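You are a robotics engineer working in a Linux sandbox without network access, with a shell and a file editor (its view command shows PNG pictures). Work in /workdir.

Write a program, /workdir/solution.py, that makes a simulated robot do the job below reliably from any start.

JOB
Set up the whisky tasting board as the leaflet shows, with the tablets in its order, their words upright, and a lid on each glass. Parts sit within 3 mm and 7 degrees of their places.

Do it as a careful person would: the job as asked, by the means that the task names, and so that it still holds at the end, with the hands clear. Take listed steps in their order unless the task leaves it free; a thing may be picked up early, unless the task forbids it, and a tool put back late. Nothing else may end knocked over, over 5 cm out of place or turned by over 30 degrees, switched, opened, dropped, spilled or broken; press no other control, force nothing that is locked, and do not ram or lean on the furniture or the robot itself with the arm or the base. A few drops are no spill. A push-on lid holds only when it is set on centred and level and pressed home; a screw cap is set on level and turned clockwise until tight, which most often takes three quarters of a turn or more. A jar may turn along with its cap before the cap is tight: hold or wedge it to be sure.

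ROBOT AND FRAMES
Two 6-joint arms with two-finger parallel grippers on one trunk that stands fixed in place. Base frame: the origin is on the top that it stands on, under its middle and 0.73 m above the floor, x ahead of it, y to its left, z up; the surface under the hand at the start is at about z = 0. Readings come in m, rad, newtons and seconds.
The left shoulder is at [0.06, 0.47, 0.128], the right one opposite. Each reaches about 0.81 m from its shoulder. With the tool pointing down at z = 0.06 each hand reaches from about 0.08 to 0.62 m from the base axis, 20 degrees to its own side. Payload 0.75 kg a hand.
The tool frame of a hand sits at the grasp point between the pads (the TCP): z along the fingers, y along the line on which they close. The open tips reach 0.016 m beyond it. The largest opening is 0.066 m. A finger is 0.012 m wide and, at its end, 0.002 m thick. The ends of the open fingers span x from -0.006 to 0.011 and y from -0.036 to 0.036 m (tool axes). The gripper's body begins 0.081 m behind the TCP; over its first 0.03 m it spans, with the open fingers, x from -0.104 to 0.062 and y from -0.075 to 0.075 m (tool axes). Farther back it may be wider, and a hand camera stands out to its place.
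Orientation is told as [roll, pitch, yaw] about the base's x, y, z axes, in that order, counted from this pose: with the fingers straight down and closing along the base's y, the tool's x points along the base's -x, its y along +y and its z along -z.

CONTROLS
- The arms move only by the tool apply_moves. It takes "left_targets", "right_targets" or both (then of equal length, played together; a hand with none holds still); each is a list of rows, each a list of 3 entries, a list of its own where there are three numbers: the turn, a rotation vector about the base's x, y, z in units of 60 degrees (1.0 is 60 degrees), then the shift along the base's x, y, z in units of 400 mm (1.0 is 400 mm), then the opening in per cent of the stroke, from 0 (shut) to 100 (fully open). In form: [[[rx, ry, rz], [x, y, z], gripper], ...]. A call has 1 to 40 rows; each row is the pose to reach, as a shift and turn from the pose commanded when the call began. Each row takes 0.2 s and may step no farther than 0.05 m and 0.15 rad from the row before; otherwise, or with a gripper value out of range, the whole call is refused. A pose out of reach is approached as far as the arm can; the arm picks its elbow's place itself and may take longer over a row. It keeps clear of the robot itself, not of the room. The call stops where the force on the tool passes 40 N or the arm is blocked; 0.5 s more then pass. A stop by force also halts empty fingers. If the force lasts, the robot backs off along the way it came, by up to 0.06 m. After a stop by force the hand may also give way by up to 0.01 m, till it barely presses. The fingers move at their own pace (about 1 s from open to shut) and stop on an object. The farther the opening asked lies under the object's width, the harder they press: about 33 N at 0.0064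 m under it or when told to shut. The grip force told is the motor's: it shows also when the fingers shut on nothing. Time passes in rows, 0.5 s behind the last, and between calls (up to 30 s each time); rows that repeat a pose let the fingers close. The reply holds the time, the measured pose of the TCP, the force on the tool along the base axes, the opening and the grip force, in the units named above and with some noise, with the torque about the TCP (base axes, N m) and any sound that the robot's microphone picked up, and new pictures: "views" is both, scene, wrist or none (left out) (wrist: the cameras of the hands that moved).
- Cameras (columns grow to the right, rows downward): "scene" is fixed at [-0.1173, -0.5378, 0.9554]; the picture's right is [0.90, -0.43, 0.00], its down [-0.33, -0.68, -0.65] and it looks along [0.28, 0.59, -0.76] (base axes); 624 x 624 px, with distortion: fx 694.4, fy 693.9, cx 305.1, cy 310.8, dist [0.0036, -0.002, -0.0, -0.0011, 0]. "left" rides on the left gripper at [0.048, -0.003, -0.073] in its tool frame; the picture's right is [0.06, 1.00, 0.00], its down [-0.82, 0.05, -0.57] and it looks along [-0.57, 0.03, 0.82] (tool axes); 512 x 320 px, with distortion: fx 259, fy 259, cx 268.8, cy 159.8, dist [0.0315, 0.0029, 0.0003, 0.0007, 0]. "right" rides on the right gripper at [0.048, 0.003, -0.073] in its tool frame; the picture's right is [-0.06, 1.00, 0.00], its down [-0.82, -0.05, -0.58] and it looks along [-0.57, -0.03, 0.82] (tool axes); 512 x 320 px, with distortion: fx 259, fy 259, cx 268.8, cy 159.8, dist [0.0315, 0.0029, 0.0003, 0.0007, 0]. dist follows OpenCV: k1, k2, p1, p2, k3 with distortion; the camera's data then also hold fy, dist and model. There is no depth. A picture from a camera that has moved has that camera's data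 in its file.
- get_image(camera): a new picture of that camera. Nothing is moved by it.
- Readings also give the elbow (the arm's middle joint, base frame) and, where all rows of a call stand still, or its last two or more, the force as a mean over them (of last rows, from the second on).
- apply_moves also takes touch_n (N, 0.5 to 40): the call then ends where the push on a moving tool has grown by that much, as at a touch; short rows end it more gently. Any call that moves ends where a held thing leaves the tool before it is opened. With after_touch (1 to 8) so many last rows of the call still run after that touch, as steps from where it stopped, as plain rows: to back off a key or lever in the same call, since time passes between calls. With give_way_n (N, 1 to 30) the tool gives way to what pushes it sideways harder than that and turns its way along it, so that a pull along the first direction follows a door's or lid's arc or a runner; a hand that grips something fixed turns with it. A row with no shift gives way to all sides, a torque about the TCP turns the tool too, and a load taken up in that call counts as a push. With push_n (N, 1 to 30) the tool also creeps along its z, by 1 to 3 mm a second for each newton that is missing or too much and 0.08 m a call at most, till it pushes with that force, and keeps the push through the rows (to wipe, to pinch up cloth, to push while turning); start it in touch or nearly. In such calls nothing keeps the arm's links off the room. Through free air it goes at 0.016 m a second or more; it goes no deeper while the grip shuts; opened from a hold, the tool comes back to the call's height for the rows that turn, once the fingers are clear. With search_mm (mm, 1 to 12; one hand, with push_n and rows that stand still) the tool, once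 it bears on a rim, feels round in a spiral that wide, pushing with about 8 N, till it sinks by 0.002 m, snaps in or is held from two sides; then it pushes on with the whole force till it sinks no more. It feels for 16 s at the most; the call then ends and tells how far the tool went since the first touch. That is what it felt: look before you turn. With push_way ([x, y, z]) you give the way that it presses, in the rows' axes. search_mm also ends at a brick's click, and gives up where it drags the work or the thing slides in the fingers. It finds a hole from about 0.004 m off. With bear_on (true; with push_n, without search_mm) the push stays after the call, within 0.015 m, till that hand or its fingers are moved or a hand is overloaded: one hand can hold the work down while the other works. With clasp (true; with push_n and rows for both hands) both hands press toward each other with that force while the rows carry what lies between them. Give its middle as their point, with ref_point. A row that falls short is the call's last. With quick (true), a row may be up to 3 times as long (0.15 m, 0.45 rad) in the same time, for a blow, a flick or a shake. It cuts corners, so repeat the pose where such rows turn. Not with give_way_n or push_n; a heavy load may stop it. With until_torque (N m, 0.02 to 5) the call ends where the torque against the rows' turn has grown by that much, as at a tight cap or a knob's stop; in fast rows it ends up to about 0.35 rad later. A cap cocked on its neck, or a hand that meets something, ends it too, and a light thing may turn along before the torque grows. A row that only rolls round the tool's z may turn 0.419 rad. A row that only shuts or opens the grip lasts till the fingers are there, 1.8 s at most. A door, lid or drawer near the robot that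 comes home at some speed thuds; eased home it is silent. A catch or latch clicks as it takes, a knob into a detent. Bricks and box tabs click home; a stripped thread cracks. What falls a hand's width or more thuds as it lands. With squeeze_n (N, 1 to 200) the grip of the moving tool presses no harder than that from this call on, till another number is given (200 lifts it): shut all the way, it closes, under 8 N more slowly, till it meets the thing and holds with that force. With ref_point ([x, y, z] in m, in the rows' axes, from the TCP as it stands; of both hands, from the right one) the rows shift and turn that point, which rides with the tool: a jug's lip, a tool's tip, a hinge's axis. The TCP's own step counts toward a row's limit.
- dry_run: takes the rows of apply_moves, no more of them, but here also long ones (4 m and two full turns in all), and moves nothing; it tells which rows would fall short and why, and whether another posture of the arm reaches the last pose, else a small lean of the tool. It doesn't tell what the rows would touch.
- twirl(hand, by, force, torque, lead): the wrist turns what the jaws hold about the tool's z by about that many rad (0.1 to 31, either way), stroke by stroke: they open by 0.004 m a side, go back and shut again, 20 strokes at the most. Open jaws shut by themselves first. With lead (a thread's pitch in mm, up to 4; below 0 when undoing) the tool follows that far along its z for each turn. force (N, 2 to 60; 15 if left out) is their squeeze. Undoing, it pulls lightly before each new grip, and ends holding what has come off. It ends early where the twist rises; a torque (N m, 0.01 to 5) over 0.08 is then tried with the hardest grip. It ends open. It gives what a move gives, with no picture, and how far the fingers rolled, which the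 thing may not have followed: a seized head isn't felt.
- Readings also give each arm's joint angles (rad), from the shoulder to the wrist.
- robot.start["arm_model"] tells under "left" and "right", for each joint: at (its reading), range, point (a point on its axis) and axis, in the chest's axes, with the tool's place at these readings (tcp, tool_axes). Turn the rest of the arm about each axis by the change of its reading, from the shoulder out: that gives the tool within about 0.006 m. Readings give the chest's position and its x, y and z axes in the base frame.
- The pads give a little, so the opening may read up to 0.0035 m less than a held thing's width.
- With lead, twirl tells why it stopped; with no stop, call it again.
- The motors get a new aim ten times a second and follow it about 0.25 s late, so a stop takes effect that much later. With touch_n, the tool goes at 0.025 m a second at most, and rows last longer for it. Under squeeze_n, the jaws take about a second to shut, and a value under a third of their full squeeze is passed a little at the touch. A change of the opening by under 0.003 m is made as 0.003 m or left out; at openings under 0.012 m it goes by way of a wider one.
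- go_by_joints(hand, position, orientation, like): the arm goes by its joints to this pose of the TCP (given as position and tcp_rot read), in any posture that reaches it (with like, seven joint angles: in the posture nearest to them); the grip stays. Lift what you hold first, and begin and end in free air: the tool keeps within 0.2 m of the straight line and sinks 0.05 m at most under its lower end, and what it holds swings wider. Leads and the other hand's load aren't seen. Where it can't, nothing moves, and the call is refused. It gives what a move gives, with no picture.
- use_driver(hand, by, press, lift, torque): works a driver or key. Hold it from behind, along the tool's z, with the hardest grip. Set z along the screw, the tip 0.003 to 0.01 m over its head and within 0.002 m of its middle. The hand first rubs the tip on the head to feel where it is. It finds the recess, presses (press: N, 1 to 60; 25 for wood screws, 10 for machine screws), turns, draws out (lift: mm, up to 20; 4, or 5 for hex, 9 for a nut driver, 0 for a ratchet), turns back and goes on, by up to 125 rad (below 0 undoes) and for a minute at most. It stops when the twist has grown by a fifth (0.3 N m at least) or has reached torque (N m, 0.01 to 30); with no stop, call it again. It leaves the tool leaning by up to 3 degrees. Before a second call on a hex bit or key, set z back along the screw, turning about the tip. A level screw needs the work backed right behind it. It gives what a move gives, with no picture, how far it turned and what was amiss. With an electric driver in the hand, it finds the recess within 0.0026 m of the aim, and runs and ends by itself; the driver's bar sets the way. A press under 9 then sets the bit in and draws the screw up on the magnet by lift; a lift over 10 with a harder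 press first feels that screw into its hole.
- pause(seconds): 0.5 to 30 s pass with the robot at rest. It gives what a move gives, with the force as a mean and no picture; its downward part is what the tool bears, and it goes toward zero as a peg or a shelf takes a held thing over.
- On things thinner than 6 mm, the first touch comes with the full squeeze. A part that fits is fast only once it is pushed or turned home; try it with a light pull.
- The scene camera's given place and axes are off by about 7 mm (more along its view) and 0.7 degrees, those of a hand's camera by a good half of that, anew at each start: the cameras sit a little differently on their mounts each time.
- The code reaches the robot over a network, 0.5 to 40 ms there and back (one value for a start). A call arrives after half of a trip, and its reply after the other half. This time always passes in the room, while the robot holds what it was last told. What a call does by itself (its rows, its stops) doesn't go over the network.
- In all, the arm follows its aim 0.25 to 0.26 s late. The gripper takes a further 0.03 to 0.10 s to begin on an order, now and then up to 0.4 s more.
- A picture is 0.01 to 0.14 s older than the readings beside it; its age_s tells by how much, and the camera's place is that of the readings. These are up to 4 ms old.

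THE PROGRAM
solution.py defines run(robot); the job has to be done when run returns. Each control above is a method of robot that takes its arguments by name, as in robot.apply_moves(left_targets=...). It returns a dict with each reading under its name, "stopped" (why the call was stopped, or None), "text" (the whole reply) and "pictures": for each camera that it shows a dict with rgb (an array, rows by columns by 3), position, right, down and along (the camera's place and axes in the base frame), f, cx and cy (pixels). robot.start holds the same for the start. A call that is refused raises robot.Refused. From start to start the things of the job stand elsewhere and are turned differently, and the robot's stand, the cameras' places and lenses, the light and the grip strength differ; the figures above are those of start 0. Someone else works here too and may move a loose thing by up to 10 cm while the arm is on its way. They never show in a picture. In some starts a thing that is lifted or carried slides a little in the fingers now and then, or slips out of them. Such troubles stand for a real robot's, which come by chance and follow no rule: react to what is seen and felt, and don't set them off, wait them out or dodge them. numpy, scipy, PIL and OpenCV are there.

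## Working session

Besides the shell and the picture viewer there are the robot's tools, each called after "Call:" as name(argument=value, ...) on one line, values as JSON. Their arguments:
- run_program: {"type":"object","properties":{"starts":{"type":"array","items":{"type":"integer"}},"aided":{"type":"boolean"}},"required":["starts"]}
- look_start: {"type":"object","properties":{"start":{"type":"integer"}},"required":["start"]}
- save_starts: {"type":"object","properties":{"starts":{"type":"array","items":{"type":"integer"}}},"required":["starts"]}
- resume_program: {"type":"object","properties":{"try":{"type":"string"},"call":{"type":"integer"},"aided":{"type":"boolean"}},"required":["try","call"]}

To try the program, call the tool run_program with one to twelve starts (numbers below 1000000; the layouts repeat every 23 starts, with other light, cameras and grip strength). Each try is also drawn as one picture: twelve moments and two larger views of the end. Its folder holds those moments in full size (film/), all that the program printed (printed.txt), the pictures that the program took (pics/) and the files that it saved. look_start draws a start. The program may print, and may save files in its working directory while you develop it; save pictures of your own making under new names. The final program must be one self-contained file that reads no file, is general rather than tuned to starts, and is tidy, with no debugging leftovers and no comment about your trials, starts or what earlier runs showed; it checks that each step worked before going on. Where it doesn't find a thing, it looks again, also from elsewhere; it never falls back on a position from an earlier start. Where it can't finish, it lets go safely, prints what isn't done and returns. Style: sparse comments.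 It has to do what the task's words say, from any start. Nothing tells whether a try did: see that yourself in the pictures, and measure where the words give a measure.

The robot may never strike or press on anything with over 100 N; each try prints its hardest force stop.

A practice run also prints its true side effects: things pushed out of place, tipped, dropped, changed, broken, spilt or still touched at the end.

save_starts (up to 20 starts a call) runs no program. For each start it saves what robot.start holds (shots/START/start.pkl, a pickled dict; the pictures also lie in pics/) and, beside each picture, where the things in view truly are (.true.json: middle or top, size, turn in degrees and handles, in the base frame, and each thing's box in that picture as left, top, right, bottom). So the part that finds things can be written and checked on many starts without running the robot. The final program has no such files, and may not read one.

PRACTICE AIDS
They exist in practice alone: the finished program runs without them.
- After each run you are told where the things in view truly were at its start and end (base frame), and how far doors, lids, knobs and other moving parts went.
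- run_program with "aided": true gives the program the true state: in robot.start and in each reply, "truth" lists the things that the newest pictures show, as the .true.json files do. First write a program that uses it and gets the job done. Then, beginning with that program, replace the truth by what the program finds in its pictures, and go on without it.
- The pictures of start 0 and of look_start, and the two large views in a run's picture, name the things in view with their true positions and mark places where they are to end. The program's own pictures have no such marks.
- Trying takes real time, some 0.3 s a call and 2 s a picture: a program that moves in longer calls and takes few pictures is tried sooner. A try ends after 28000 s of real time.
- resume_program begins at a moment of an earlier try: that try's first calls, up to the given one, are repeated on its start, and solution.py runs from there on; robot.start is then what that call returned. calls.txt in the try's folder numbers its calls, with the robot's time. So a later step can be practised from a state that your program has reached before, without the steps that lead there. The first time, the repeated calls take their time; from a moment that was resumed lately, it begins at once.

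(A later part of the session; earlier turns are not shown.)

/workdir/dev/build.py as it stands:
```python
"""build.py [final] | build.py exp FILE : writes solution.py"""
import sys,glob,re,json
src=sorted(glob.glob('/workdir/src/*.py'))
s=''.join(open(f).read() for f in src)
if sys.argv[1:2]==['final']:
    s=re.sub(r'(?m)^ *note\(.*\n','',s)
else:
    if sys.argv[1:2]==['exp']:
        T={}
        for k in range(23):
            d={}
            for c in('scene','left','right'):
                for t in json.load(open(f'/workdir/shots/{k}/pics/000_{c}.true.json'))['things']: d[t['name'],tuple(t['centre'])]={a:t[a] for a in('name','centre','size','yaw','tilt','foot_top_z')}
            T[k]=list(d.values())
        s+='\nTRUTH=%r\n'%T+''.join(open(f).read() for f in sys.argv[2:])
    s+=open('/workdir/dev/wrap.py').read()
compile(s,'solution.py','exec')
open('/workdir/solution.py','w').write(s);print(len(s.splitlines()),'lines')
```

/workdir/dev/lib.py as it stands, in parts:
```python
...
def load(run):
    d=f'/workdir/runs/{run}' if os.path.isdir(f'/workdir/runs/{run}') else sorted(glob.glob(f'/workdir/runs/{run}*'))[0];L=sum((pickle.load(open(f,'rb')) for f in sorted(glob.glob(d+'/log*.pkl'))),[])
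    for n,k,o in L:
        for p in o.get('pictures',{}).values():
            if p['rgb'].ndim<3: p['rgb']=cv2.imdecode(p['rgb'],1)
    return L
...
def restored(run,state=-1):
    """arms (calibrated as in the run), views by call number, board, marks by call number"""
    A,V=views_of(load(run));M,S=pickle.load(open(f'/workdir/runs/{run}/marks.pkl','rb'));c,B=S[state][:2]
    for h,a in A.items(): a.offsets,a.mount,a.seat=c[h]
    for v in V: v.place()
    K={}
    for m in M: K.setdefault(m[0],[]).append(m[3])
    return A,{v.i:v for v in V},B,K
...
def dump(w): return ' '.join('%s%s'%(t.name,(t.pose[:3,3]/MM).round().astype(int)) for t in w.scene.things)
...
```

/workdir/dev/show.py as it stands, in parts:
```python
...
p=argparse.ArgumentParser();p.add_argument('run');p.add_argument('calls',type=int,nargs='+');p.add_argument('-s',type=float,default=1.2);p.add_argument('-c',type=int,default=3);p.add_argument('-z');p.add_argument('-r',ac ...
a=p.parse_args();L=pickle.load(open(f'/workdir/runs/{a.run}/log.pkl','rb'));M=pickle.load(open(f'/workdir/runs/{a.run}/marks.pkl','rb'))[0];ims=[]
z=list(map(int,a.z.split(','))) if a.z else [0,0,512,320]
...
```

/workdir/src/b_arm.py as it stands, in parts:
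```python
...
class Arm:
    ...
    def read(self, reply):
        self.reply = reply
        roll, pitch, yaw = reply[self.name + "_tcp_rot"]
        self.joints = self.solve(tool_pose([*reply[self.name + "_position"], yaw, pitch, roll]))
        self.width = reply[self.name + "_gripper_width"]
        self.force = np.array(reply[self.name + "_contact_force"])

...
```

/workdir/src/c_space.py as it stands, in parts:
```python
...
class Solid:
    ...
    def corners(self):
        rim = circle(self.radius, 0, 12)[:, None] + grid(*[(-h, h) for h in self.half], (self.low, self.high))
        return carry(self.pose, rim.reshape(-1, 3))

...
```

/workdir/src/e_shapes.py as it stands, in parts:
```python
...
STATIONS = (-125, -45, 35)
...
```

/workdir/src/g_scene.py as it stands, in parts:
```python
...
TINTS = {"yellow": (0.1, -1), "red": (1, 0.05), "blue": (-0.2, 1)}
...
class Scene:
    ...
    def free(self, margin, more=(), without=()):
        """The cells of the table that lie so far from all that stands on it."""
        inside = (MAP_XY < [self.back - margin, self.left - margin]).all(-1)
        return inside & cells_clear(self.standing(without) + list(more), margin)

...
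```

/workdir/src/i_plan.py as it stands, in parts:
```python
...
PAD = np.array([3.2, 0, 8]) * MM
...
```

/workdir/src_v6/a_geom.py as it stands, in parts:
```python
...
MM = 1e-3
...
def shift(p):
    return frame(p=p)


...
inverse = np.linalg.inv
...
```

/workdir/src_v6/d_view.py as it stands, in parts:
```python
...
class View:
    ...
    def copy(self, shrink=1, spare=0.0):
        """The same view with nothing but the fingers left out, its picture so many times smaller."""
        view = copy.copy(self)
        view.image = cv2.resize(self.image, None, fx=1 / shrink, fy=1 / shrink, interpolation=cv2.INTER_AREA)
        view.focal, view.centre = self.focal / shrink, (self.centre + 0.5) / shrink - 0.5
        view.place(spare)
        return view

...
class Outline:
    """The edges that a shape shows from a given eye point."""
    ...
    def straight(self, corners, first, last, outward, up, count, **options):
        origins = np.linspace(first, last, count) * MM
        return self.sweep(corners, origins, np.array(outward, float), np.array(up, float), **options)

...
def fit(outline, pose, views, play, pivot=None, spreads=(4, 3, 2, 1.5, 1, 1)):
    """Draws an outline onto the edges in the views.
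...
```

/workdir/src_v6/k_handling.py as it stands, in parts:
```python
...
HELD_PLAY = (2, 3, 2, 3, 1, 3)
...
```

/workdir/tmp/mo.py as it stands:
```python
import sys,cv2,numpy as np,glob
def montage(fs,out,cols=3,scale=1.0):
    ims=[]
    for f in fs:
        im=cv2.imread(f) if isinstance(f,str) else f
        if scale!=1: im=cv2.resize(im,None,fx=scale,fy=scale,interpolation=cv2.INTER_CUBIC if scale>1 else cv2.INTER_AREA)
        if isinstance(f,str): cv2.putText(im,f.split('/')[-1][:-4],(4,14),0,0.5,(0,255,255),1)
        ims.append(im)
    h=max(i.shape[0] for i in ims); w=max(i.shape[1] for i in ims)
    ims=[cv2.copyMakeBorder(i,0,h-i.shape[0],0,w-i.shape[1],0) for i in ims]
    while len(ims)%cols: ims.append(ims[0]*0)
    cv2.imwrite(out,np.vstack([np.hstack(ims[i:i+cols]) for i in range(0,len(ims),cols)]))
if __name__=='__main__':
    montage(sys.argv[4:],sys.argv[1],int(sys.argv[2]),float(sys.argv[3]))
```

View /workdir/tmp/a.png

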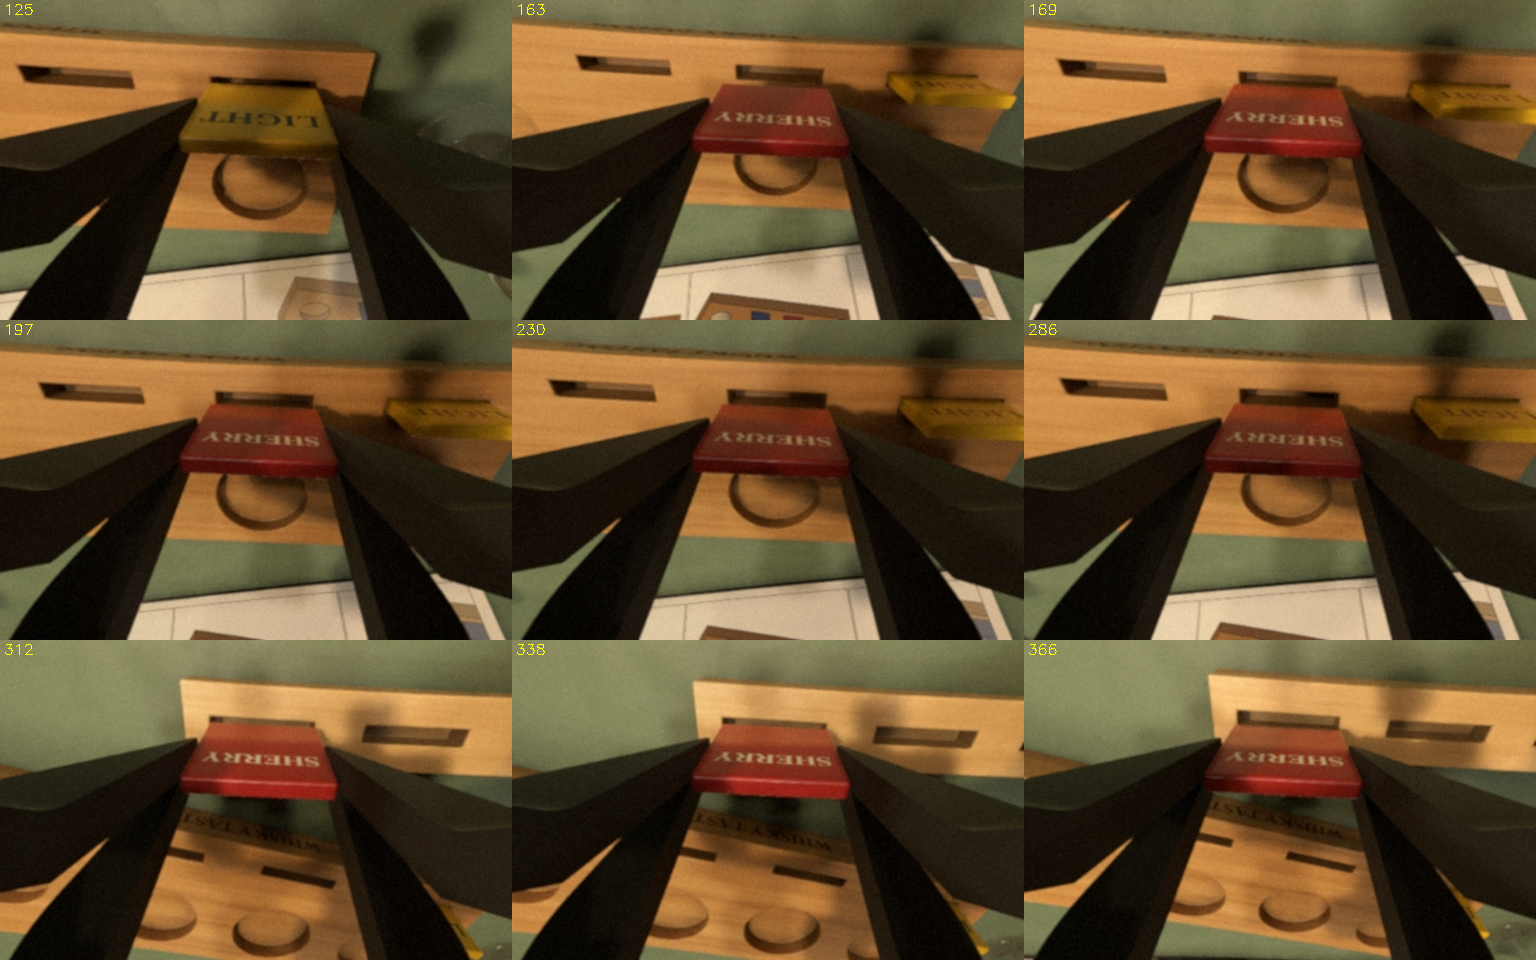

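```bash
cd /workdir && python3 dev/build.py && sed -i "s|L=pickle.load(open(f'/workdir/runs/{a.run}/log.pkl','rb'))|import glob;L=sum((pickle.load(open(f,'rb')) for f in sorted(glob.glob(f'/workdir/runs/{a.run}/log*.pkl'))),[])|" dev/show.py; cat dev/sum.py
```

```text
2166 lines
"""sum.py RUNPREFIX : one line per event"""
import sys,glob,re
for d in sorted(glob.glob(f'/workdir/runs/{sys.argv[1]}*')):
    out=[]
    try: N=open(d+'/notes.txt').read().splitlines()
    except Exception: print(d,'no notes');continue
    for l in N:
        w=l.split()
        if len(w)<2: continue
        if w[1]=='MOVE': out.append('%s:%s%s%s'%(w[0],w[2][:3],'' if w[-1]=='True' else '~','R' if ' right ' in l else ''))
        elif w[1]=='DOWN': out.append('v%.0f'%float(w[2]))
        elif w[1] in('TROUBLE','STOPPED','let'): out.append('\n   ['+l[:150]+']')
        elif w[1]=='in' and w[2]=='hand':
            v=list(map(float,re.search(r'\[(.*?)\]',l).group(1).split()));r=sum(x*x for x in v[:3])**.5;t=sum(x*x for x in v[3:])**.5
            if r>4 or t>3.5: out.append('<%s slid %.0fdeg %.0fmm s%s>'%(w[0],r,t,l.split('[')[0].split()[-2]))
        elif w[1]=='refit':
            v=list(map(float,re.findall(r'\[(.*?)\]',l)[1].split()));t=sum(x*x for x in v[3:5])**.5;s=max(eval('['+re.findall(r'\[(.*?)\]',l)[0]+']'))
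            if t>5 or s<.6: out.append('<%s refit %.0fmm s%.2f>'%(w[0],t,s))
        elif 'Error' in l or 'Traceback' in l or 'Trouble:' in l: out.append('\n   !!'+l)
    print(d.split('/')[-1],' '.join(out))
```

Call:
run_program(starts=[200,225,227,244])

```text
start 200: the program ran to its end; ended at 706 s after 502 calls; force stops 0; side effects: none; picture: runs/027_start200/film.png
truly, at the start (base frame, m): tasting board middle [0.384, 0.223, 0.012], turned -104.0 degrees; nosing glass middle [0.296, 0.508, 0.063], turned 75.0 degrees; nosing lid middle [0.343, -0.013, 0.013], turned 93.0 degrees; yellow tablet middle [0.263, 0.32, 0.027], turned -90.0 degrees; nosing glass middle [0.44, 0.456, 0.063], turned -42.0 degrees; nosing lid middle [0.117, 0.347, 0.013], turned 130.0 degrees; red tablet middle [0.263, 0.25, 0.027], turned -90.0 degrees; nosing glass middle [0.445, -0.054, 0.063], turned -40.0 degrees; nosing lid middle [0.141, 0.061, 0.013], turned -171.0 degrees; blue tablet middle [0.263, 0.39, 0.027], turned -90.0 degrees; little jug middle [0.163, -0.058, 0.034], turned 166.0 degrees; perished seal middle [0.458, -0.44, 0.004], turned 90.0 degrees; optic top middle [0.458, -0.36, 0.01], turned 90.0 degrees; sight glass middle [0.458, -0.28, 0.026], turned 90.0 degrees; optic leaflet middle [0.627, -0.32, 0.133], turned -90.0 degrees; corked nut middle [0.458, -0.21, 0.021], turned 90.0 degrees
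truly, at the end (base frame, m): tasting board middle [0.384, 0.223, 0.012], turned -104.0 degrees; nosing glass middle [0.412, 0.261, 0.077], turned 76.0 degrees; nosing lid middle [0.411, 0.262, 0.145], turned 94.0 degrees; yellow tablet middle [0.376, 0.354, 0.031], turned -105.0 degrees; nosing glass middle [0.394, 0.185, 0.077], turned -41.0 degrees; nosing lid middle [0.431, 0.341, 0.145], turned 134.0 degrees; red tablet middle [0.356, 0.276, 0.031], turned -104.0 degrees; nosing glass middle [0.431, 0.341, 0.077], turned -38.0 degrees; nosing lid middle [0.393, 0.186, 0.145], turned -168.0 degrees; blue tablet middle [0.337, 0.198, 0.031], turned -104.0 degrees; little jug middle [0.353, 0.094, 0.048], turned -105.0 degrees; new seal middle [0.328, -0.44, 0.004], turned 90.0 degrees; perished seal middle [0.458, -0.44, 0.004], turned 90.0 degrees; optic top middle [0.458, -0.36, 0.01], turned 90.0 degrees; sight glass middle [0.458, -0.28, 0.026], turned 90.0 degrees; optic leaflet middle [0.627, -0.32, 0.133], turned -90.0 degrees

start 225: the program ran to its end; ended at 782 s after 529 calls; force stops 0; side effects: none; picture: runs/027_start225/film.png
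truly, at the start (base frame, m): tasting board middle [0.35, 0.134, 0.012], turned 96.0 degrees; nosing glass middle [0.294, 0.365, 0.063], turned 30.0 degrees; nosing lid middle [0.073, 0.228, 0.013], turned -112.0 degrees; yellow tablet middle [0.213, 0.27, 0.027], turned -90.0 degrees; nosing glass middle [0.41, 0.412, 0.063], turned 41.0 degrees; nosing lid middle [0.382, -0.175, 0.013], turned 34.0 degrees; red tablet middle [0.213, 0.2, 0.027], turned -90.0 degrees; nosing glass middle [0.171, 0.111, 0.063], turned -157.0 degrees; nosing lid middle [0.117, -0.094, 0.013], turned 137.0 degrees; blue tablet middle [0.213, 0.34, 0.027], turned -90.0 degrees; little jug middle [0.28, -0.104, 0.034], turned 119.0 degrees; scrap tray middle [0.278, -0.235, 0.011], turned -90.0 degrees; tasting board leaflet middle [0.577, 0.16, 0.133], turned -90.0 degrees; corked nut middle [0.408, -0.26, 0.021], turned 90.0 degrees; sight glass middle [0.408, -0.33, 0.026], turned 90.0 degrees
truly, at the end (base frame, m): tasting board middle [0.35, 0.134, 0.012], turned 96.0 degrees; nosing glass middle [0.337, 0.088, 0.077], turned 21.0 degrees; nosing lid middle [0.346, 0.008, 0.145], turned -136.0 degrees; yellow tablet middle [0.404, 0.014, 0.031], turned 96.0 degrees; nosing glass middle [0.329, 0.168, 0.077], turned 33.0 degrees; nosing lid middle [0.329, 0.167, 0.145], turned 43.0 degrees; red tablet middle [0.395, 0.093, 0.031], turned 96.0 degrees; nosing glass middle [0.345, 0.008, 0.077], turned -152.0 degrees; nosing lid middle [0.336, 0.088, 0.145], turned 142.0 degrees; blue tablet middle [0.387, 0.173, 0.031], turned 96.0 degrees; little jug middle [0.336, 0.265, 0.048], turned 97.0 degrees; optic top middle [0.408, -0.41, 0.01], turned 90.0 degrees; new seal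 middle [0.278, -0.49, 0.004], turned 90.0 degrees; sight glass middle [0.408, -0.33, 0.026], turned 90.0 degrees; perished seal middle [0.408, -0.49, 0.004], turned 90.0 degrees; optic leaflet middle [0.577, -0.37, 0.133], turned -90.0 degrees

start 227: the program ran to its end; ended at 665 s after 446 calls; force stops 0; side effects: none; picture: runs/027_start227/film.png
truly, at the start (base frame, m): tasting board middle [0.359, 0.208, 0.012], turned 84.0 degrees; nosing glass middle [0.288, 0.466, 0.063], turned 31.0 degrees; nosing lid middle [0.136, 0.316, 0.013], turned -104.0 degrees; yellow tablet middle [0.213, 0.27, 0.027], turned -90.0 degrees; nosing glass middle [0.386, 0.519, 0.063], turned -171.0 degrees; nosing lid middle [0.17, 0.035, 0.013], turned -174.0 degrees; red tablet middle [0.213, 0.2, 0.027], turned -90.0 degrees; nosing glass middle [0.34, -0.041, 0.063], turned -140.0 degrees; nosing lid middle [0.247, -0.043, 0.013], turned 87.0 degrees; blue tablet middle [0.213, 0.34, 0.027], turned -90.0 degrees; little jug middle [0.141, -0.046, 0.034], turned 172.0 degrees; scrap tray middle [0.278, -0.235, 0.011], turned -90.0 degrees; corked nut middle [0.408, -0.26, 0.021], turned 90.0 degrees; tasting board leaflet middle [0.567, 0.191, 0.133], turned -89.0 degrees; sight glass middle [0.408, -0.33, 0.026], turned 90.0 degrees
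truly, at the end (base frame, m): tasting board middle [0.359, 0.208, 0.012], turned 84.0 degrees; nosing glass middle [0.328, 0.086, 0.077], turned 26.0 degrees; nosing lid middle [0.344, 0.245, 0.145], turned -111.0 degrees; yellow tablet middle [0.386, 0.08, 0.031], turned 84.0 degrees; nosing glass middle [0.338, 0.165, 0.077], turned -177.0 degrees; nosing lid middle [0.328, 0.086, 0.145], turned -179.0 degrees; red tablet middle [0.395, 0.159, 0.031], turned 84.0 degrees; nosing glass middle [0.345, 0.245, 0.077], turned -131.0 degrees; nosing lid middle [0.337, 0.165, 0.145], turned 80.0 degrees; blue tablet middle [0.403, 0.238, 0.031], turned 84.0 degrees; little jug middle [0.373, 0.34, 0.048], turned 87.0 degrees; optic top middle [0.408, -0.41, 0.01], turned 90.0 degrees; sight glass middle [0.408, -0.33, 0.026], turned 90.0 degrees; new seal middle [0.278, -0.49, 0.004], turned 90.0 degrees; perished seal middle [0.408, -0.49, 0.004], turned 90.0 degrees; optic leaflet middle [0.577, -0.37, 0.133], turned -90.0 degrees

start 244: the program ran to its end; ended at 791 s after 491 calls; force stops 0; side effects: none; picture: runs/027_start244/film.png
truly, at the start (base frame, m): tasting board middle [0.286, 0.153, 0.012], turned 76.0 degrees; nosing glass middle [0.321, 0.457, 0.063], turned 126.0 degrees; nosing lid middle [0.353, -0.068, 0.013], turned 4.0 degrees; yellow tablet middle [0.163, 0.27, 0.027], turned -90.0 degrees; nosing glass middle [0.055, 0.284, 0.063], turned 61.0 degrees; nosing lid middle [0.127, -0.146, 0.013], turned -51.0 degrees; red tablet middle [0.163, 0.2, 0.027], turned -90.0 degrees; nosing glass middle [0.434, -0.108, 0.063], turned -162.0 degrees; nosing lid middle [0.061, 0.116, 0.013], turned 148.0 degrees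; blue tablet middle [0.163, 0.34, 0.027], turned -90.0 degrees; little jug middle [0.242, -0.089, 0.034], turned 130.0 degrees; optic leaflet middle [0.527, -0.37, 0.133], turned -90.0 degrees; perished seal middle [0.358, -0.49, 0.004], turned 90.0 degrees; optic top middle [0.358, -0.41, 0.01], turned 90.0 degrees; sight glass middle [0.358, -0.33, 0.026], turned 90.0 degrees; new seal middle [0.228, -0.49, 0.004], turned 90.0 degrees
truly, at the end (base frame, m): tasting board middle [0.286, 0.153, 0.012], turned 76.0 degrees; nosing glass middle [0.237, 0.037, 0.077], turned 128.0 degrees; nosing lid middle [0.277, 0.191, 0.145], turned 6.0 degrees; yellow tablet middle [0.295, 0.022, 0.031], turned 76.0 degrees; nosing glass middle [0.277, 0.192, 0.077], turned 122.0 degrees; nosing lid middle [0.257, 0.114, 0.145], turned -43.0 degrees; red tablet middle [0.313, 0.1, 0.031], turned 76.0 degrees; nosing glass middle [0.258, 0.114, 0.077], turned -132.0 degrees; nosing lid middle [0.237, 0.037, 0.145], turned 149.0 degrees; blue tablet middle [0.333, 0.177, 0.031], turned 75.0 degrees; little jug middle [0.317, 0.283, 0.048], turned 77.0 degrees; optic top middle [0.358, -0.41, 0.01], turned 90.0 degrees; sight glass middle [0.358, -0.33, 0.026], turned 90.0 degrees; optic leaflet middle [0.527, -0.37, 0.133], turned -90.0 degrees; perished seal middle [0.358, -0.49, 0.004], turned 90.0 degrees; new seal middle [0.228, -0.49, 0.004], turned 90.0 degrees
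Looking again, since lifting the lid was stopped.
```

```bash
cd /workdir && python3 dev/sum.py 027; grep -E "in hand .* tablet|in tool|refit .* tablet|DOWN|PLACED .* tablet|gripped|MOVE" runs/027_start200/notes.txt | head -36 | sed 's/  */ /g' | cut -c1-140
```

```text
027_start200 77:yel v-1 114:red v-3 151:blu v-1 193:gla v-0 228:gla v0 265:gla <273 refit 0mm s0.48> v10 v1 323:lid v0 361:lid v0 397:lid <432 slid 7deg 2mm s0.91> v1 v1 457:jug v1
027_start225 77:yel v-1 117:red v-1 156:gla~ v1 182:blu v-1 216:gla v0 260:gla v0 294:gla v9 v1 353:lid v1 379:lid v0 418:lid~R v2 448:lid v1 480:jug v3
027_start227 75:yel v-1 116:red v-1 159:blu v-2 197:gla v-0 230:gla v-0 263:gla v1 295:lid v1 325:lid v0 360:lid <372 slid 1deg 6mm s0.95> v-0 391:jug v2
027_start244 76:yel v-0 118:red v-1 152:blu <165 slid 1deg 7mm s1.00> v-1 187:gla v0 222:glaR v0 252:gla v0 285:lid v1 313:lid~R v2 341:lid 
   [352 STOPPED left stopped in row 6 (left hand): the held thing left the tool; the commanded pose is now the measured one []] 
   [352 TROUBLE lifting the lid was stopped] 
   [352 let go 0.00] 369:lid v1 404:lid v1 437:jug <451 slid 2deg 6mm s0.76> v2
77 MOVE yellow tablet left 1.29 pitch 0.00 0.03 from [258.02 321.18 5. ] to [370.4 355.32 9. ] True
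80 refit yellow tablet [0.86, 0.87] 64 [-0.1 -0.1 0.4 1.2 0.2 -1. ] 
85 refit yellow tablet [1.0, 1.0] 54 [-0.1 0. 0.4 0. 0. 0.4] 
85 in tool [-0. 0.3 -0.2 0.8 0. 0.2]
86 gripped 43.00 20.60 [-0.1 -0. 0.2 0.6 0.2 -0.4]
88 in hand yellow tablet 1.00 63 [ 0.4 0.6 -0.1 0.1 0.4 -0.8] 43.00 
90 in hand yellow tablet 0.97 64 [ 0.2 -0.7 0.6 0.1 0. 0.1] 43.00 
97 in hand yellow tablet 0.98 64 [-0.1 -0.1 -0. -0.2 -0.1 0.4] 43.00 
111 DOWN -0.53 1.87 [-0.2 -0.2 0.2 1. -0.3 -0.4] [ 0.1 -0.5 3.1]
114 refit yellow tablet [0.98, 0.97] 64 [-0. -0. -1. -0. 0.2 -0.2] 
114 PLACED yellow tablet [-0.3 -0.2 -0.8 0.9 -0. -0.6]
114 MOVE red tablet left 0.81 pitch 0.00 0.09 from [257.99 251.04 5.03] to [351.39 277.61 9. ] True
116 refit red tablet [0.91, 0.86] 64 [-0. -0.1 -0.1 1.6 0.2 -1.7] 
121 refit red tablet [1.0, 0.98] 53 [-0.1 0.2 0.3 -0.4 -0. 1.5] 
121 in tool [ 0.2 0.4 -0.4 0.4 0.1 -0.6]
122 gripped 43.00 20.90 [ 0.1 -0.1 -0.1 -0.1 -0. 0.9]
124 in hand red tablet 0.98 64 [-0.1 0.7 -0.1 0.5 -0.1 -1.6] 43.00 
126 in hand red tablet 1.00 64 [-0.1 -0.5 0.6 -0.2 0.3 0.8] 43.00 
131 in hand red tablet 0.94 65 [ 0.2 0.9 -0.2 0.3 -0.4 -1.6] 43.00 
148 DOWN -2.70 1.89 [ 0.1 1.1 -0.2 0.7 -0.6 -2.5] [ 3.4 -1.9 4.6]
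151 refit red tablet [0.95, 0.95] 64 [-0. 0. -0.1 -1.4 0.3 1.2] 
151 PLACED red tablet [ 0.1 1. -0.3 -0.5 -0.1 -1.4]
151 MOVE blue tablet left 0.80 pitch 0.00 -0.01 from [258.09 390.98 4.99] to [332.38 199.9 9. ] True
153 refit blue tablet [0.98, 0.97] 64 [-0.1 -0.2 0.5 0.7 0.6 -1.2] 
159 refit blue tablet [0.96, 0.93] 56 [-0. 0.2 1.1 0.3 -0.3 0.6] 
159 in tool [-0. 0.3 -0.9 -0.7 -0.6 -0.7]
160 gripped 43.00 21.30 [-0. -0.1 0.2 -0.4 0.3 -0.3]
162 in hand blue tablet 1.00 64 [ 0.7 -0.2 -0.1 0.3 0.8 -0.5] 43.00 
164 in hand blue tablet 0.98 64 [-0.2 0.8 -0.3 -0.1 -0. -0.5] 43.00 
175 in hand blue tablet 1.00 64 [-0.3 -0.1 -0.2 -0.1 0. 0.4] 43.00 
190 DOWN -0.75 2.00 [-0.6 -0.7 -0.1 0.9 -0.5 -0.7] [-0.2 -0.5 5.3]
193 refit blue tablet [0.98, 0.98] 64 [ 0.1 -0. -0.3 0.3 -0. 0. ] 
193 PLACED blue tablet [-0.6 -0.8 -0.4 1.1 -0.8 -0.7]
193 MOVE glass left 0.01 pitch 0.00 0.03 from [434.74 458.02 0.65] to [388.72 186.12 14. ] True
200 in tool [ 0. -0.3 -0.3 -0.8 -0.3 -0.8]
201 gripped 55.30 21.00 [ 0.1 0.2 -0.2 -0. 0.3 -0.9]
```

```bash
cd /workdir && cat src/d_view.py
```

```text
# ---------------------------------------------------------------- pictures

STEP, FALL, DARK_LINE, THIN_LINE, ANY_LINE = range(5)
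FINGER_OUTLINE = np.array([[20.3, 29.0, -45], [8.7, 0.2, 15.6], [-1.15, -0.2, 14.5], [-23.3, 6.0, -45]]) * MM


def sample(image, uv):
    flat = uv.astype(np.float32).reshape(uv.shape[0], -1, 2)
    values = cv2.remap(image, flat, None, cv2.INTER_LINEAR, borderMode=cv2.BORDER_REPLICATE)
    return values.reshape(uv.shape[:-1] + image.shape[2:])


def blur(image, sigma):
    return cv2.GaussianBlur(image, (0, 0), sigma)


def hues(colours):
    """Red and blue against green, on a log scale."""
    return np.log((colours[..., ::2] + 6) / (colours[..., 1:2] + 6))


def finger_outlines(width):
    return [(FINGER_OUTLINE + [0, width / 2, 0]) * [1, side, 1] for side in (1, -1)]


def contrast(change, colour):
    """Strength of a change of colour; one of hue counts more than one of light."""
    level = norm(colour, axis=-1) + 25
    light = (change * colour).sum(-1) / (level - 24.9)
    return np.sqrt(0.6 * light ** 2 + 6 * np.maximum((change ** 2).sum(-1) - light ** 2, 0)) / level


class View:
    """A picture of a hand camera with the readings that go with it."""

    def __init__(self, arm, picture):
        self.arm, self.joints, self.width = arm, arm.joints, arm.width
        self.image = blur(picture["rgb"].astype(np.float32), 0.7)
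        self.focal = np.array([picture["f"], picture.get("fy", picture["f"])], np.float32)
        self.centre = np.array([picture["cx"], picture["cy"]], np.float32)
        self.lens = np.float32(picture["dist"])
        self.place()

    def place(self, spare=0.0):
        """Takes over the arm's present calibration. With spare, edges that touch the fingers' insides stay in sight."""
        self.tool = self.arm.true_pose(self.joints)
        self.pose = self.tool @ self.arm.mount
        self.size, self.free, self.maps = np.array(self.image.shape[1::-1]), np.ones(self.image.shape[:2], np.uint8), {}
        for outline in finger_outlines(self.width + 2 * spare):
            self.hide(carry(self.tool, outline), 4)

    def copy(self, shrink=1, spare=0.0):
        """The same view with nothing but the fingers left out, its picture so many times smaller."""
        view = copy.copy(self)
        view.image = cv2.resize(self.image, None, fx=1 / shrink, fy=1 / shrink, interpolation=cv2.INTER_AREA)
        view.focal, view.centre = self.focal / shrink, (self.centre + 0.5) / shrink - 0.5
        view.place(spare)
        return view

    def hide(self, points, margin):
        """Leaves out the part of the picture that a convex thing covers."""
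        points = carry(inverse(self.pose), points)
        points = points[points[:, 2] > 8 * MM]
        if len(points) > 2:
            hull = cv2.convexHull(np.clip(self.pixels(points), -4000, 4000).astype(np.int32))
            cv2.fillConvexPoly(self.free, hull, 0)
            cv2.polylines(self.free, [hull], True, 0, 2 * margin)

    def pixels(self, points):
        """Where points given in the camera's frame show."""
        z = np.maximum(points[..., 2], 1e-3)
        x, y = points[..., 0] / z, points[..., 1] / z
        k1, k2, p1, p2, _ = self.lens
        rr = np.minimum(x * x + y * y, 3)
        gain = 1 + rr * (k1 + rr * k2) + 2 * (p1 * y + p2 * x)
        return np.stack([x * gain + p2 * rr, y * gain + p1 * rr], -1) * self.focal + self.centre

    def project(self, points):
        return self.pixels(carry(inverse(self.pose), points))

    def shows(self, uv):
        inside = (uv[..., 0] > 2) & (uv[..., 1] > 2) & (uv[..., 0] < self.size[0] - 3) & (uv[..., 1] < self.size[1] - 3)
        u, v = (np.where(inside, uv[..., i] + 0.5, 0).astype(np.int32) for i in (0, 1))
        return inside & (self.free[v, u] > 0)

    def edges_near(self, uv, normals, kinds, scale, spread):
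        """How far along each normal the nearest fitting edge lies, and how clear it is."""
        half = np.select([kinds < DARK_LINE, kinds == THIN_LINE], [0.5, 1.5], np.clip(1.1 * MM * scale, 1.5, 6))[:, None, None]
        ticks = np.arange(-2.5 * spread - 1.5, 2.5 * spread + 1.6, 0.5)
        spots = uv[:, None] + normals[:, None] * ticks[:, None]
        along = normals[:, None, ::-1] * [1, -1]

        def strip(across):
            return sum(sample(self.image, spots + normals[:, None] * across + along * k) for k in (-1, 0, 1)) / 3

        before, after = strip(-half), strip(half)
        colour = (before + after).mean(1, keepdims=True) / 2
        fall = (before - after)[..., 0] / (colour[..., 0] + 15)
        kind = kinds[:, None]
        strength = np.where(kind == FALL, fall, contrast(before - after, colour))
        if (kinds >= DARK_LINE).any():
            middle = (strip(-half / 3) + strip(half / 3)).mean(-1) / 2
            level = colour.mean(-1) + 15
            dip, uneven = ((before + after).mean(-1) / 2 - middle) / level, 0.3 * abs((before - after).mean(-1)) / level
            strength = np.where(kind < DARK_LINE, strength, (np.where(kind == ANY_LINE, abs(dip), dip) - uneven) / 2)
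        low, mid, high = strength[:, :-2], strength[:, 1:-1], strength[:, 2:]
        peaks = (mid >= low) & (mid > high) & (mid > 0.015)
        merit = peaks * np.sqrt(np.clip(mid, 0, 0.2)) * np.exp(-0.5 * (ticks[1:-1] / spread / 1.5) ** 2)
        pick = np.arange(len(uv)), merit.argmax(1)
        low, mid, high = low[pick], mid[pick], high[pick]
        offsets = ticks[1:-1][pick[1]] + 0.25 * (low - high) / np.minimum(low - 2 * mid + high, -1e-6)
        return offsets * peaks[pick], peaks[pick] * np.clip(mid / 0.06, 0, 1)

    def edge_map(self, lines, tolerance):
        """For eight directions, how clear an edge or a dark line there is near each pixel."""
        if (lines, tolerance) not in self.maps:
            image = self.image
            if lines:
                grey = image.mean(-1)
                xx, xy, yy = (cv2.Sobel(grey, -1, a, 2 - a) / 4 for a in (2, 1, 0))
                strength = np.maximum(np.sqrt((xx - yy) ** 2 + 4 * xy ** 2) - 0.5 * np.maximum(-xx - yy, 0) * 4, 0)
                strength *= (xx + yy > 0) / (blur(grey, 2) + 15) / 0.1
            else:
                dx, dy = cv2.Sobel(image, -1, 1, 0) / 8, cv2.Sobel(image, -1, 0, 1) / 8
                xx, yy = contrast(dx, image) ** 2, contrast(dy, image) ** 2
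                xy = (contrast(dx + dy, image) ** 2 - xx - yy) / 2
                xx, xy, yy = blur(xx, 0.8), blur(xy, 0.8), blur(yy, 0.8)
                strength = ((xx - yy) ** 2 + 4 * xy ** 2) ** 0.25 / 0.08
            strength = np.clip(strength * 1.15 - 0.15, 0, 1) * self.free
            double = np.arctan2(2 * xy, xx - yy)
            disc = cv2.getStructuringElement(cv2.MORPH_ELLIPSE, (2 * tolerance + 1,) * 2)
            layers = []
            for k in range(8):
                layer = strength * np.clip(2.5 * np.cos(double - k * np.pi / 4) - 1.2, 0, 1)
                layer = blur(cv2.dilate(layer, disc), 0.6 * tolerance)
                layers.append(255 * layer * (1 - 0.7 * blur(layer, 4 + 2 * tolerance)))
            self.maps[lines, tolerance] = np.array(layers).astype(np.uint8)
        return self.maps[lines, tolerance]


# ---------------------------------------------------------------- outlines and their fit

class Outline:
    """The edges that a shape shows from a given eye point."""

    def __init__(self):
        self.creases, self.flanks, self.tubes = np.zeros((0, 15)), np.zeros((0, 5)), np.zeros((0, 8))

    def sweep(self, corners, origins, outward, up, kind=STEP, inner=False):
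        """Adds the creases of an anticlockwise profile at each station; inner ones show within the silhouette too."""
        corners = np.array(corners, float) * MM
        sides = unit(np.diff(corners, axis=0))[:, ::-1] * [1, -1]
        axes = np.stack(np.broadcast_arrays(outward, up, origins)[:2], 1)
        for corner, first, second in zip(corners[1:-1], sides, sides[1:]):
            parts = [origins + corner @ axes, np.cross(axes[:, 0], axes[:, 1]), first @ axes, second @ axes]
            flags = [kind, inner, first[0] * second[1] > first[1] * second[0]]
            self.creases = np.vstack([self.creases, np.c_[np.hstack(parts), np.tile(flags, (len(axes), 1))]])
        return self

    def rims(self, corners, count=40, centre=(0, 0, 0), **options):
        return self.sweep(corners, np.tile(np.array(centre, float) * MM, (count, 1)), circle(1, 0, count), Z, **options)

    def straight(self, corners, first, last, outward, up, count, **options):
        origins = np.linspace(first, last, count) * MM
        return self.sweep(corners, origins, np.array(outward, float), np.array(up, float), **options)

    def flank(self, profile, count, kind=STEP):
        """Adds the sides of a turned body with this profile of radii and heights."""
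        points, tangents = along_curve(np.array(profile, float) * MM, count)
        self.flanks = np.vstack([self.flanks, np.c_[points, tangents[:, 1], -tangents[:, 0], np.full(count, kind)]])
        return self

    def tube(self, path, radius, count, kind=STEP):
        points, tangents = along_curve(np.array(path, float) * MM, count)
        self.tubes = np.vstack([self.tubes, np.c_[points, tangents, np.tile([radius * MM, kind], (count, 1))]])
        return self

    def seen_from(self, eye):
        """Points on the edges, the outward normals of their planes of sight, and their kinds."""
        points, tangents, first, second = (self.creases[:, k:k + 3] for k in (0, 3, 6, 9))
        rays = points - eye
        front = [(rays * normal).sum(1) < 0 for normal in (first, second)]
        planes = unit(np.cross(rays, tangents))
        outward = np.where((front[0] & front[1])[:, None], first, first + second)
        planes *= np.sign((planes * outward).sum(1, keepdims=True))
        keep = np.where(front[0] == front[1], front[0] * self.creases[:, 13], self.creases[:, 14]) > 0
        found = [np.c_[points, planes, self.creases[:, 12]][keep]]
        r, z, nr, nz, kinds = self.flanks.T
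        cosine = (nr * r - nz * (eye[2] - z)) / (nr * np.hypot(eye[0], eye[1]) + 1e-12)
        centres, radii = self.tubes[:, :3], self.tubes[:, 6:7]
        across = unit(np.cross(centres - eye, self.tubes[:, 3:6]))
        for side in (1, -1):
            angle = np.arctan2(eye[1], eye[0]) + side * np.arccos(np.clip(cosine, -1, 1))
            c, s = np.cos(angle), np.sin(angle)
            found.append(np.c_[r * c, r * s, z, nr * c, nr * s, nz, kinds][abs(cosine) < 0.95])
            found.append(np.c_[centres + side * radii * across, side * across, self.tubes[:, 7]][(radii[:, 0] > 0) | (side > 0)])
        found = np.vstack(found)
        return found[:, :3], found[:, 3:6], found[:, 6].astype(int)


def along_curve(corners, count):
    lengths = np.r_[0, np.cumsum(norm(np.diff(corners, axis=0), axis=1))]
    curve = make_interp_spline(lengths, corners, min(2, len(corners) - 1))
    at = (np.arange(count) + 0.5) / count * lengths[-1]
    return curve(at), unit(curve(at, 1))


Fit = namedtuple("Fit", "pose support closeness count weight")
FINE, COARSE = (3, 2, 1.5, 1.5), (8, 6, 4, 3, 2, 1.5)


def fit(outline, pose, views, play, pivot=None, spreads=(4, 3, 2, 1.5, 1, 1)):
    """Draws an outline onto the edges in the views.

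    play is how far the pose may be off, in degrees and mm about the pivot. The result tells what share
    of the edge points found an edge, how closely, how many were in sight, and how well they fix the pose.
    """
    pivot = pose if pivot is None else pivot
    local = inverse(pivot) @ pose
    prior = np.diag(1 / (np.array(play, float) * np.repeat([DEG, MM], 3)) ** 2)
    change = np.zeros(6)
    for spread in spreads:
        placed, rows = twist(change) @ local, [np.zeros((0, 8))]
        for view in views:
            T = inverse(view.pose) @ pivot @ placed
            points, planes, kinds = outline.seen_from(inverse(T)[:3, 3])
            seen, facing = carry(T, points), planes @ T[:3, :3].T
            uv = view.pixels(seen)
            ok = view.shows(uv) & (seen[:, 2] > 15 * MM)
            if ok.any():
                scale = view.focal[0] / seen[ok, 2]
                offsets, clarity = view.edges_near(uv[ok], unit(facing[ok, :2]), kinds[ok], scale, spread)
                lever, push = carry(placed, points[ok]) - change[3:], planes[ok] @ placed[:3, :3].T
                gain = scale / norm(facing[ok, :2], axis=1)
                rows.append(np.c_[np.c_[np.cross(lever, push), push] * gain[:, None], offsets, clarity])
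        rows = np.vstack(rows)
        slopes, offsets, clarity = rows[:, :6], rows[:, 6], rows[:, 7]
        step = np.zeros(6)
        for width in np.array([2, 1.4, 1, 1, 1]) * spread * 0.6:
            trust = clarity / (1 + ((offsets - slopes @ step) / width) ** 2) ** 2 / (0.3 + 0.3 * spread) ** 2
            weight = slopes.T @ (slopes * trust[:, None])
            step = np.linalg.solve(weight + prior, slopes.T @ (trust * offsets) - prior @ change)
        change = change + step
    misses, shares = abs(offsets - slopes @ step), np.minimum(2 * clarity, 1) / max(len(rows), 1)
    return Fit(pivot @ twist(change) @ local, shares @ (misses < spread), shares @ np.exp(-misses ** 2), len(rows), weight)


def match(outline, pose, moves, views, tolerance, most=70):
    """For each move of a pose, how well the outline lies on edges, and in how many views."""
    total, sight = np.zeros((2, len(moves)))
    for view in views:
        back = inverse(view.pose)
        T = back @ pose
        points, planes, kinds = outline.seen_from(inverse(T)[:3, 3])
        keep = np.flatnonzero(kinds < THIN_LINE)
        keep = keep[np.linspace(0, len(keep) - 1, min(most, len(keep))).astype(int)]
        if T[2, 3] < 0.02 or (abs(view.pixels(carry(T, points)) - view.size / 2) > view.size / 2 + 60).any(1).all():
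            continue
        facing = planes[keep] @ T[:3, :3].T
        layer = np.rint(np.arctan2(facing[:, 1], facing[:, 0]) / (np.pi / 8)).astype(int) % 8
        uv = view.pixels(carry(np.float32(back @ moves @ pose), np.float32(points[keep])))
        ok = view.shows(uv)
        u, v = (np.where(ok, uv[..., i] + 0.5, 0).astype(np.int32) for i in (0, 1))
        for lines in set(kinds[keep] == DARK_LINE):
            values = view.edge_map(bool(lines), tolerance)[layer, v, u] * (ok & ((kinds[keep] == DARK_LINE) == lines))
            total += values.mean(1) / 255
        sight += ok.mean(1)
    return total, sight
```

```bash
cd /workdir && python3 dev/show.py 027_start200 121 124 126 131 -s 4 -c 2 -z 165,50,355,175
```

```text
(no output)
```

View /workdir/tmp/a.png

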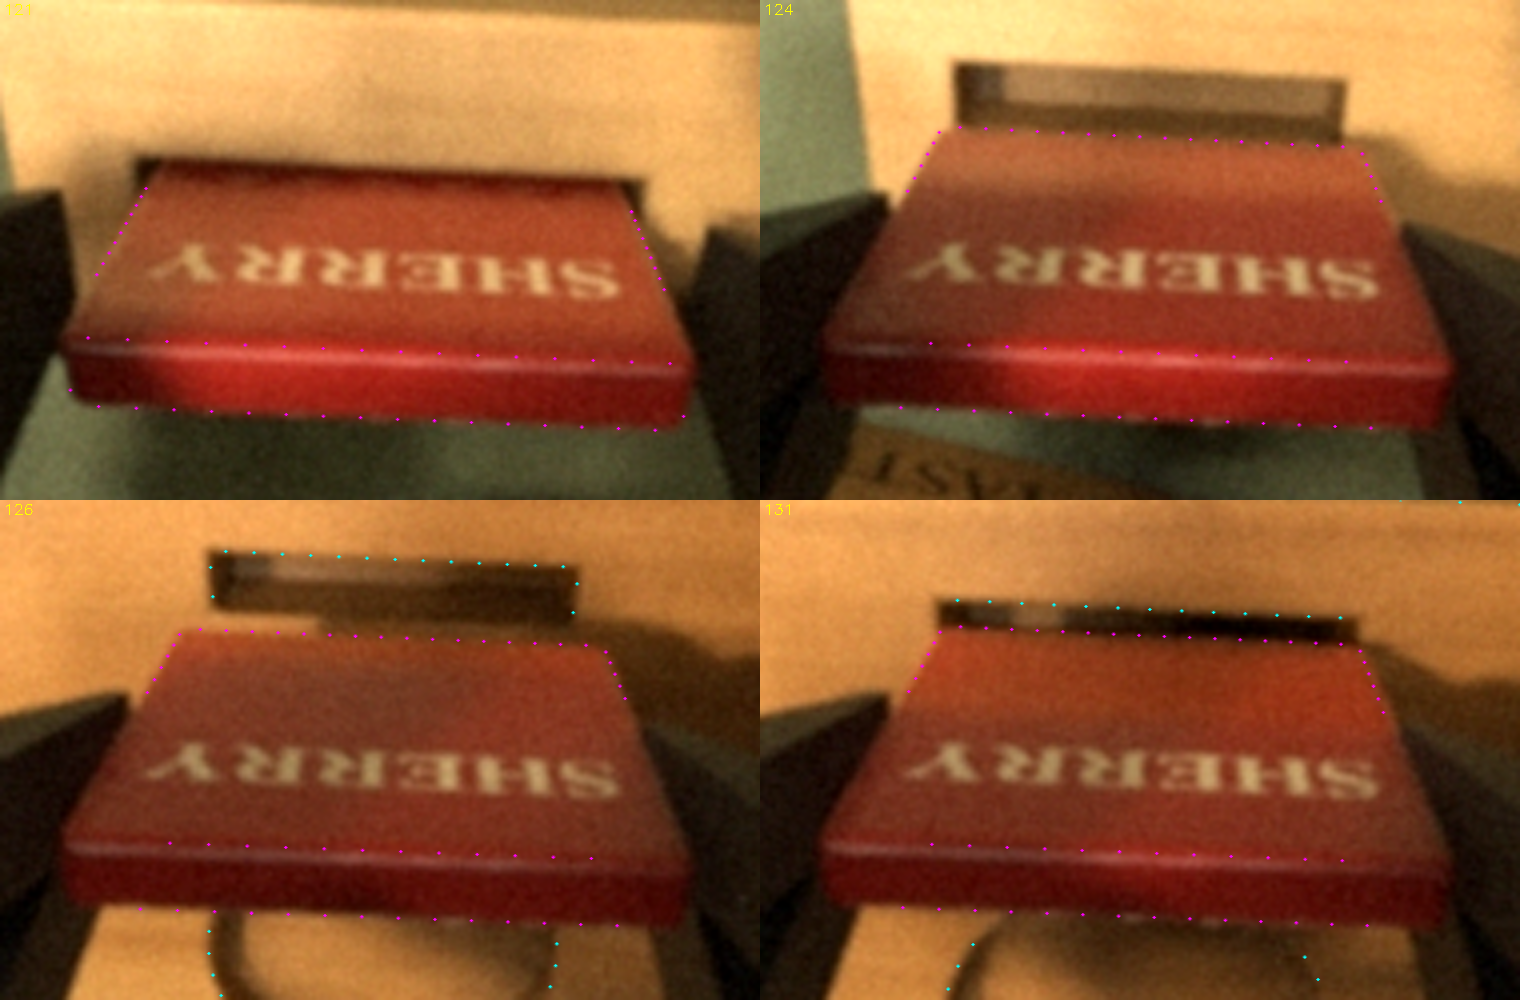

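```bash
cd /workdir && cat > tmp/tabset.py <<'E'
exec(open('/workdir/dev/lib.py').read())
cases=[]
for d in sorted(glob.glob('/workdir/runs/0[12]*')):
    run=os.path.basename(d)
    if int(run[:3])<17 or not glob.glob(d+'/log*.pkl') or not os.path.exists(d+'/marks.pkl'): continue
    N=open(d+'/notes.txt').read().splitlines()
    if not any('in hand' in l and 'tablet' in l for l in N): continue
    try: A,V,B,K=restored(run,0);L=load(run)
    except Exception as e: print(run,e);continue
    cur=None
    for l in N:
        w=l.split()
        if len(w)<3 or not w[0].isdigit(): continue
        i=int(w[0])
        if w[1]=='MOVE': cur=dict(run=run,tint=w[2],views=[]) if w[3]=='tablet' else None
        if not cur: continue
        if w[1:3]==['in','tool']: cur['pre']=(V[i],K[i][0])
        if w[1]=='gripped': a=cur['pre'][0].arm;a.read(L[i][2]);cur['tool0']=a.pose
        if w[1:3]==['in','hand']: cur['views'].append(V[i]);cur['board']=K[i][-1]
        if w[1]=='released':
            a.read(L[i-2][2]);cur['down']=a.pose;cases.append(cur);cur=None
    for a in A.values(): a.robot=a.reply=None
    for c in cases:
        for v in c['views']+[c['pre'][0]]: v.o=None;v.image=v.image.astype(np.float16)
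print(len(cases),{c['run'][:3] for c in cases})
for k in range(0,len(cases),8): pickle.dump(cases[k:k+8],open('/workdir/tmp/tab%02d.pkl'%(k//8),'wb'))
E
python3 tmp/tabset.py
cat > tmp/tabev.py <<'E'
exec(open('/workdir/dev/lib.py').read())
cases=sum((pickle.load(open(f,'rb')) for f in sorted(glob.glob('/workdir/tmp/tab[0-9]*.pkl'))),[])
def outl(inner=True,inset=.2):
    def section(a,b): return (np.array([(1,-1),(1,1),(-1,1),(-1,-1),(1,-1),(1,1)])*[a-inset,b-inset]).tolist()
    o=Outline().straight(section(22,3),(0,0,2),(0,0,42),X,Y,14)
    for corners,run,outward,count in((section(3,22),20*X,Y,16),(section(22,22),1.5*Y,X,2)):
        o.straight(corners[:4],22*Z-run,22*Z+run,outward,Z,count,inner=inner);o.straight(corners[2:],22*Z-run,22*Z+run,outward,Z,count)
    return o
def ev(name,o,free,play=HELD_PLAY):
    R=[]
    for c in cases:
        g=g0=inverse(c['tool0'])@c['pre'][1]
        for v in c['views']:
            v=copy.copy(v);v.image=v.image.astype(np.float32);v=v.copy(spare=3*MM)
            if free: v.free[:]=1
            if o: f=fit(o,v.tool@g,[v],play,v.tool@shift(PAD),(1.5,1.5,1.5));g=inverse(v.tool)@f.pose;c.setdefault('ok',True);c['ok']&=name!='now' or f.support>.85
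        p=(inverse(c['board'])@c['down']@g)[:3,3]/MM;s=np.sign((inverse(c['board'])@c['down'])[1,0])
        R.append([min(p[0]-np.array(STATIONS),key=abs),(p[1]+40)*s,p[2]-9])
    R=np.array(R);ok=np.array([c['ok'] for c in cases])
    if name=='now':
        for c,r in zip(cases,R): c['ok']&=abs(r[2])<4.5
        ok=np.array([c['ok'] for c in cases])
    print(name.ljust(16),ok.sum(),'mean',R[ok].mean(0),'sd',R[ok].std(0),'z by tint',[R[ok&[c['tint']==t for c in cases],2].mean().round(1).item() for t in TINTS],R[ok,2].min().round(1),R[ok,2].max().round(1))
ev('now',outl(),0);ev('pre',None,0);ev('free',outl(),1);ev('noinner',outl(0),0);ev('free noinner',outl(0),1);ev('free noinner .1',outl(0,.1),1);ev('free noinner .3',outl(0,.3),1)
E
python3 tmp/tabev.py
```

```text
140 {'017', '022', '027', '020', '023', '025', '018', '024', '021'}
now              126 mean [ 0.12 -0.53 -1.03] sd [0.53 0.56 0.87] z by tint [-1.0, -1.2, -0.9] -3.4 3.6
pre              126 mean [ 0.29 -0.24 -0.07] sd [0.88 0.56 1.49] z by tint [-0.3, 0.1, 0.0] -1.2 14.2
free             126 mean [ 0.16 -0.36 -0.39] sd [0.54 0.56 1.53] z by tint [-0.5, -0.2, -0.5] -4.5 14.1
noinner          126 mean [ 0.09 -0.49 -0.65] sd [0.53 0.55 1.13] z by tint [-0.9, -0.8, -0.2] -2.0 8.5
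free noinner     126 mean [ 0.12 -0.39 -0.32] sd [0.53 0.57 1.58] z by tint [-0.5, -0.3, -0.1] -4.0 14.1
free noinner .1  126 mean [ 0.11 -0.72 -0.9 ] sd [0.54 0.6  1.62] z by tint [-1.1, -0.9, -0.6] -2.5 13.6
free noinner .3  126 mean [ 0.14 -0.07  0.17] sd [0.57 0.55 1.42] z by tint [0.1, 0.3, 0.1] -2.9 13.0
```

```bash
cd /workdir && python3 - <<'E'
s=open('tmp/tabev.py').read()
s=s.replace("if name=='now':\n        for c,r in zip(cases,R): c['ok']&=abs(r[2])<4.5","if name=='pre':\n        for c,r in zip(cases,R): c['ok']&=abs(r[2])<2 and abs(r[0])<2.5")
s=s[:s.index("ev('now',outl(),0);")]+"""ev('now',outl(),0);ev('pre',None,0);ev('now',outl(),0);ev('now .35',outl(1,.35),0);ev('free',outl(),1);ev('free .3',outl(1,.3),1);ev('noinner',outl(0),0);ev('noinner .33',outl(0,.33),0);ev('free noinner',outl(0),1);ev('free noinner .3',outl(0,.3),1)
"""
open('tmp/tabev.py','w').write(s)
E
python3 tmp/tabev.py
```

```text
now              128 mean [ 0.12 -0.5  -0.93] sd [0.53 0.62 1.13] z by tint [-1.0, -1.2, -0.6] -3.4 5.0
pre              121 mean [ 0.31 -0.25 -0.27] sd [0.83 0.51 0.46] z by tint [-0.3, -0.4, -0.1] -1.2 1.7
now              121 mean [ 0.13 -0.56 -1.07] sd [0.51 0.52 0.64] z by tint [-1.0, -1.4, -0.8] -2.5 0.4
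now .35          121 mean [ 0.13 -0.    0.01] sd [0.52 0.49 0.52] z by tint [0.1, -0.3, 0.2] -1.2 1.2
free             121 mean [ 0.16 -0.38 -0.5 ] sd [0.52 0.52 0.63] z by tint [-0.5, -0.6, -0.4] -4.1 2.6
free .3          121 mean [ 0.16 -0.07  0.05] sd [0.52 0.49 0.46] z by tint [0.1, -0.1, 0.2] -2.6 0.9
noinner          121 mean [ 0.1  -0.51 -0.81] sd [0.5  0.5  0.53] z by tint [-0.9, -1.0, -0.5] -2.0 0.5
noinner .33      121 mean [ 0.1  -0.06 -0.09] sd [0.5  0.49 0.51] z by tint [-0.1, -0.3, 0.2] -1.4 1.1
free noinner     121 mean [ 0.13 -0.42 -0.55] sd [0.51 0.52 0.58] z by tint [-0.5, -0.7, -0.4] -4.0 2.6
free noinner .3  121 mean [ 0.14 -0.09  0.  ] sd [0.52 0.49 0.55] z by tint [0.1, -0.1, 0.0] -2.9 0.8
```

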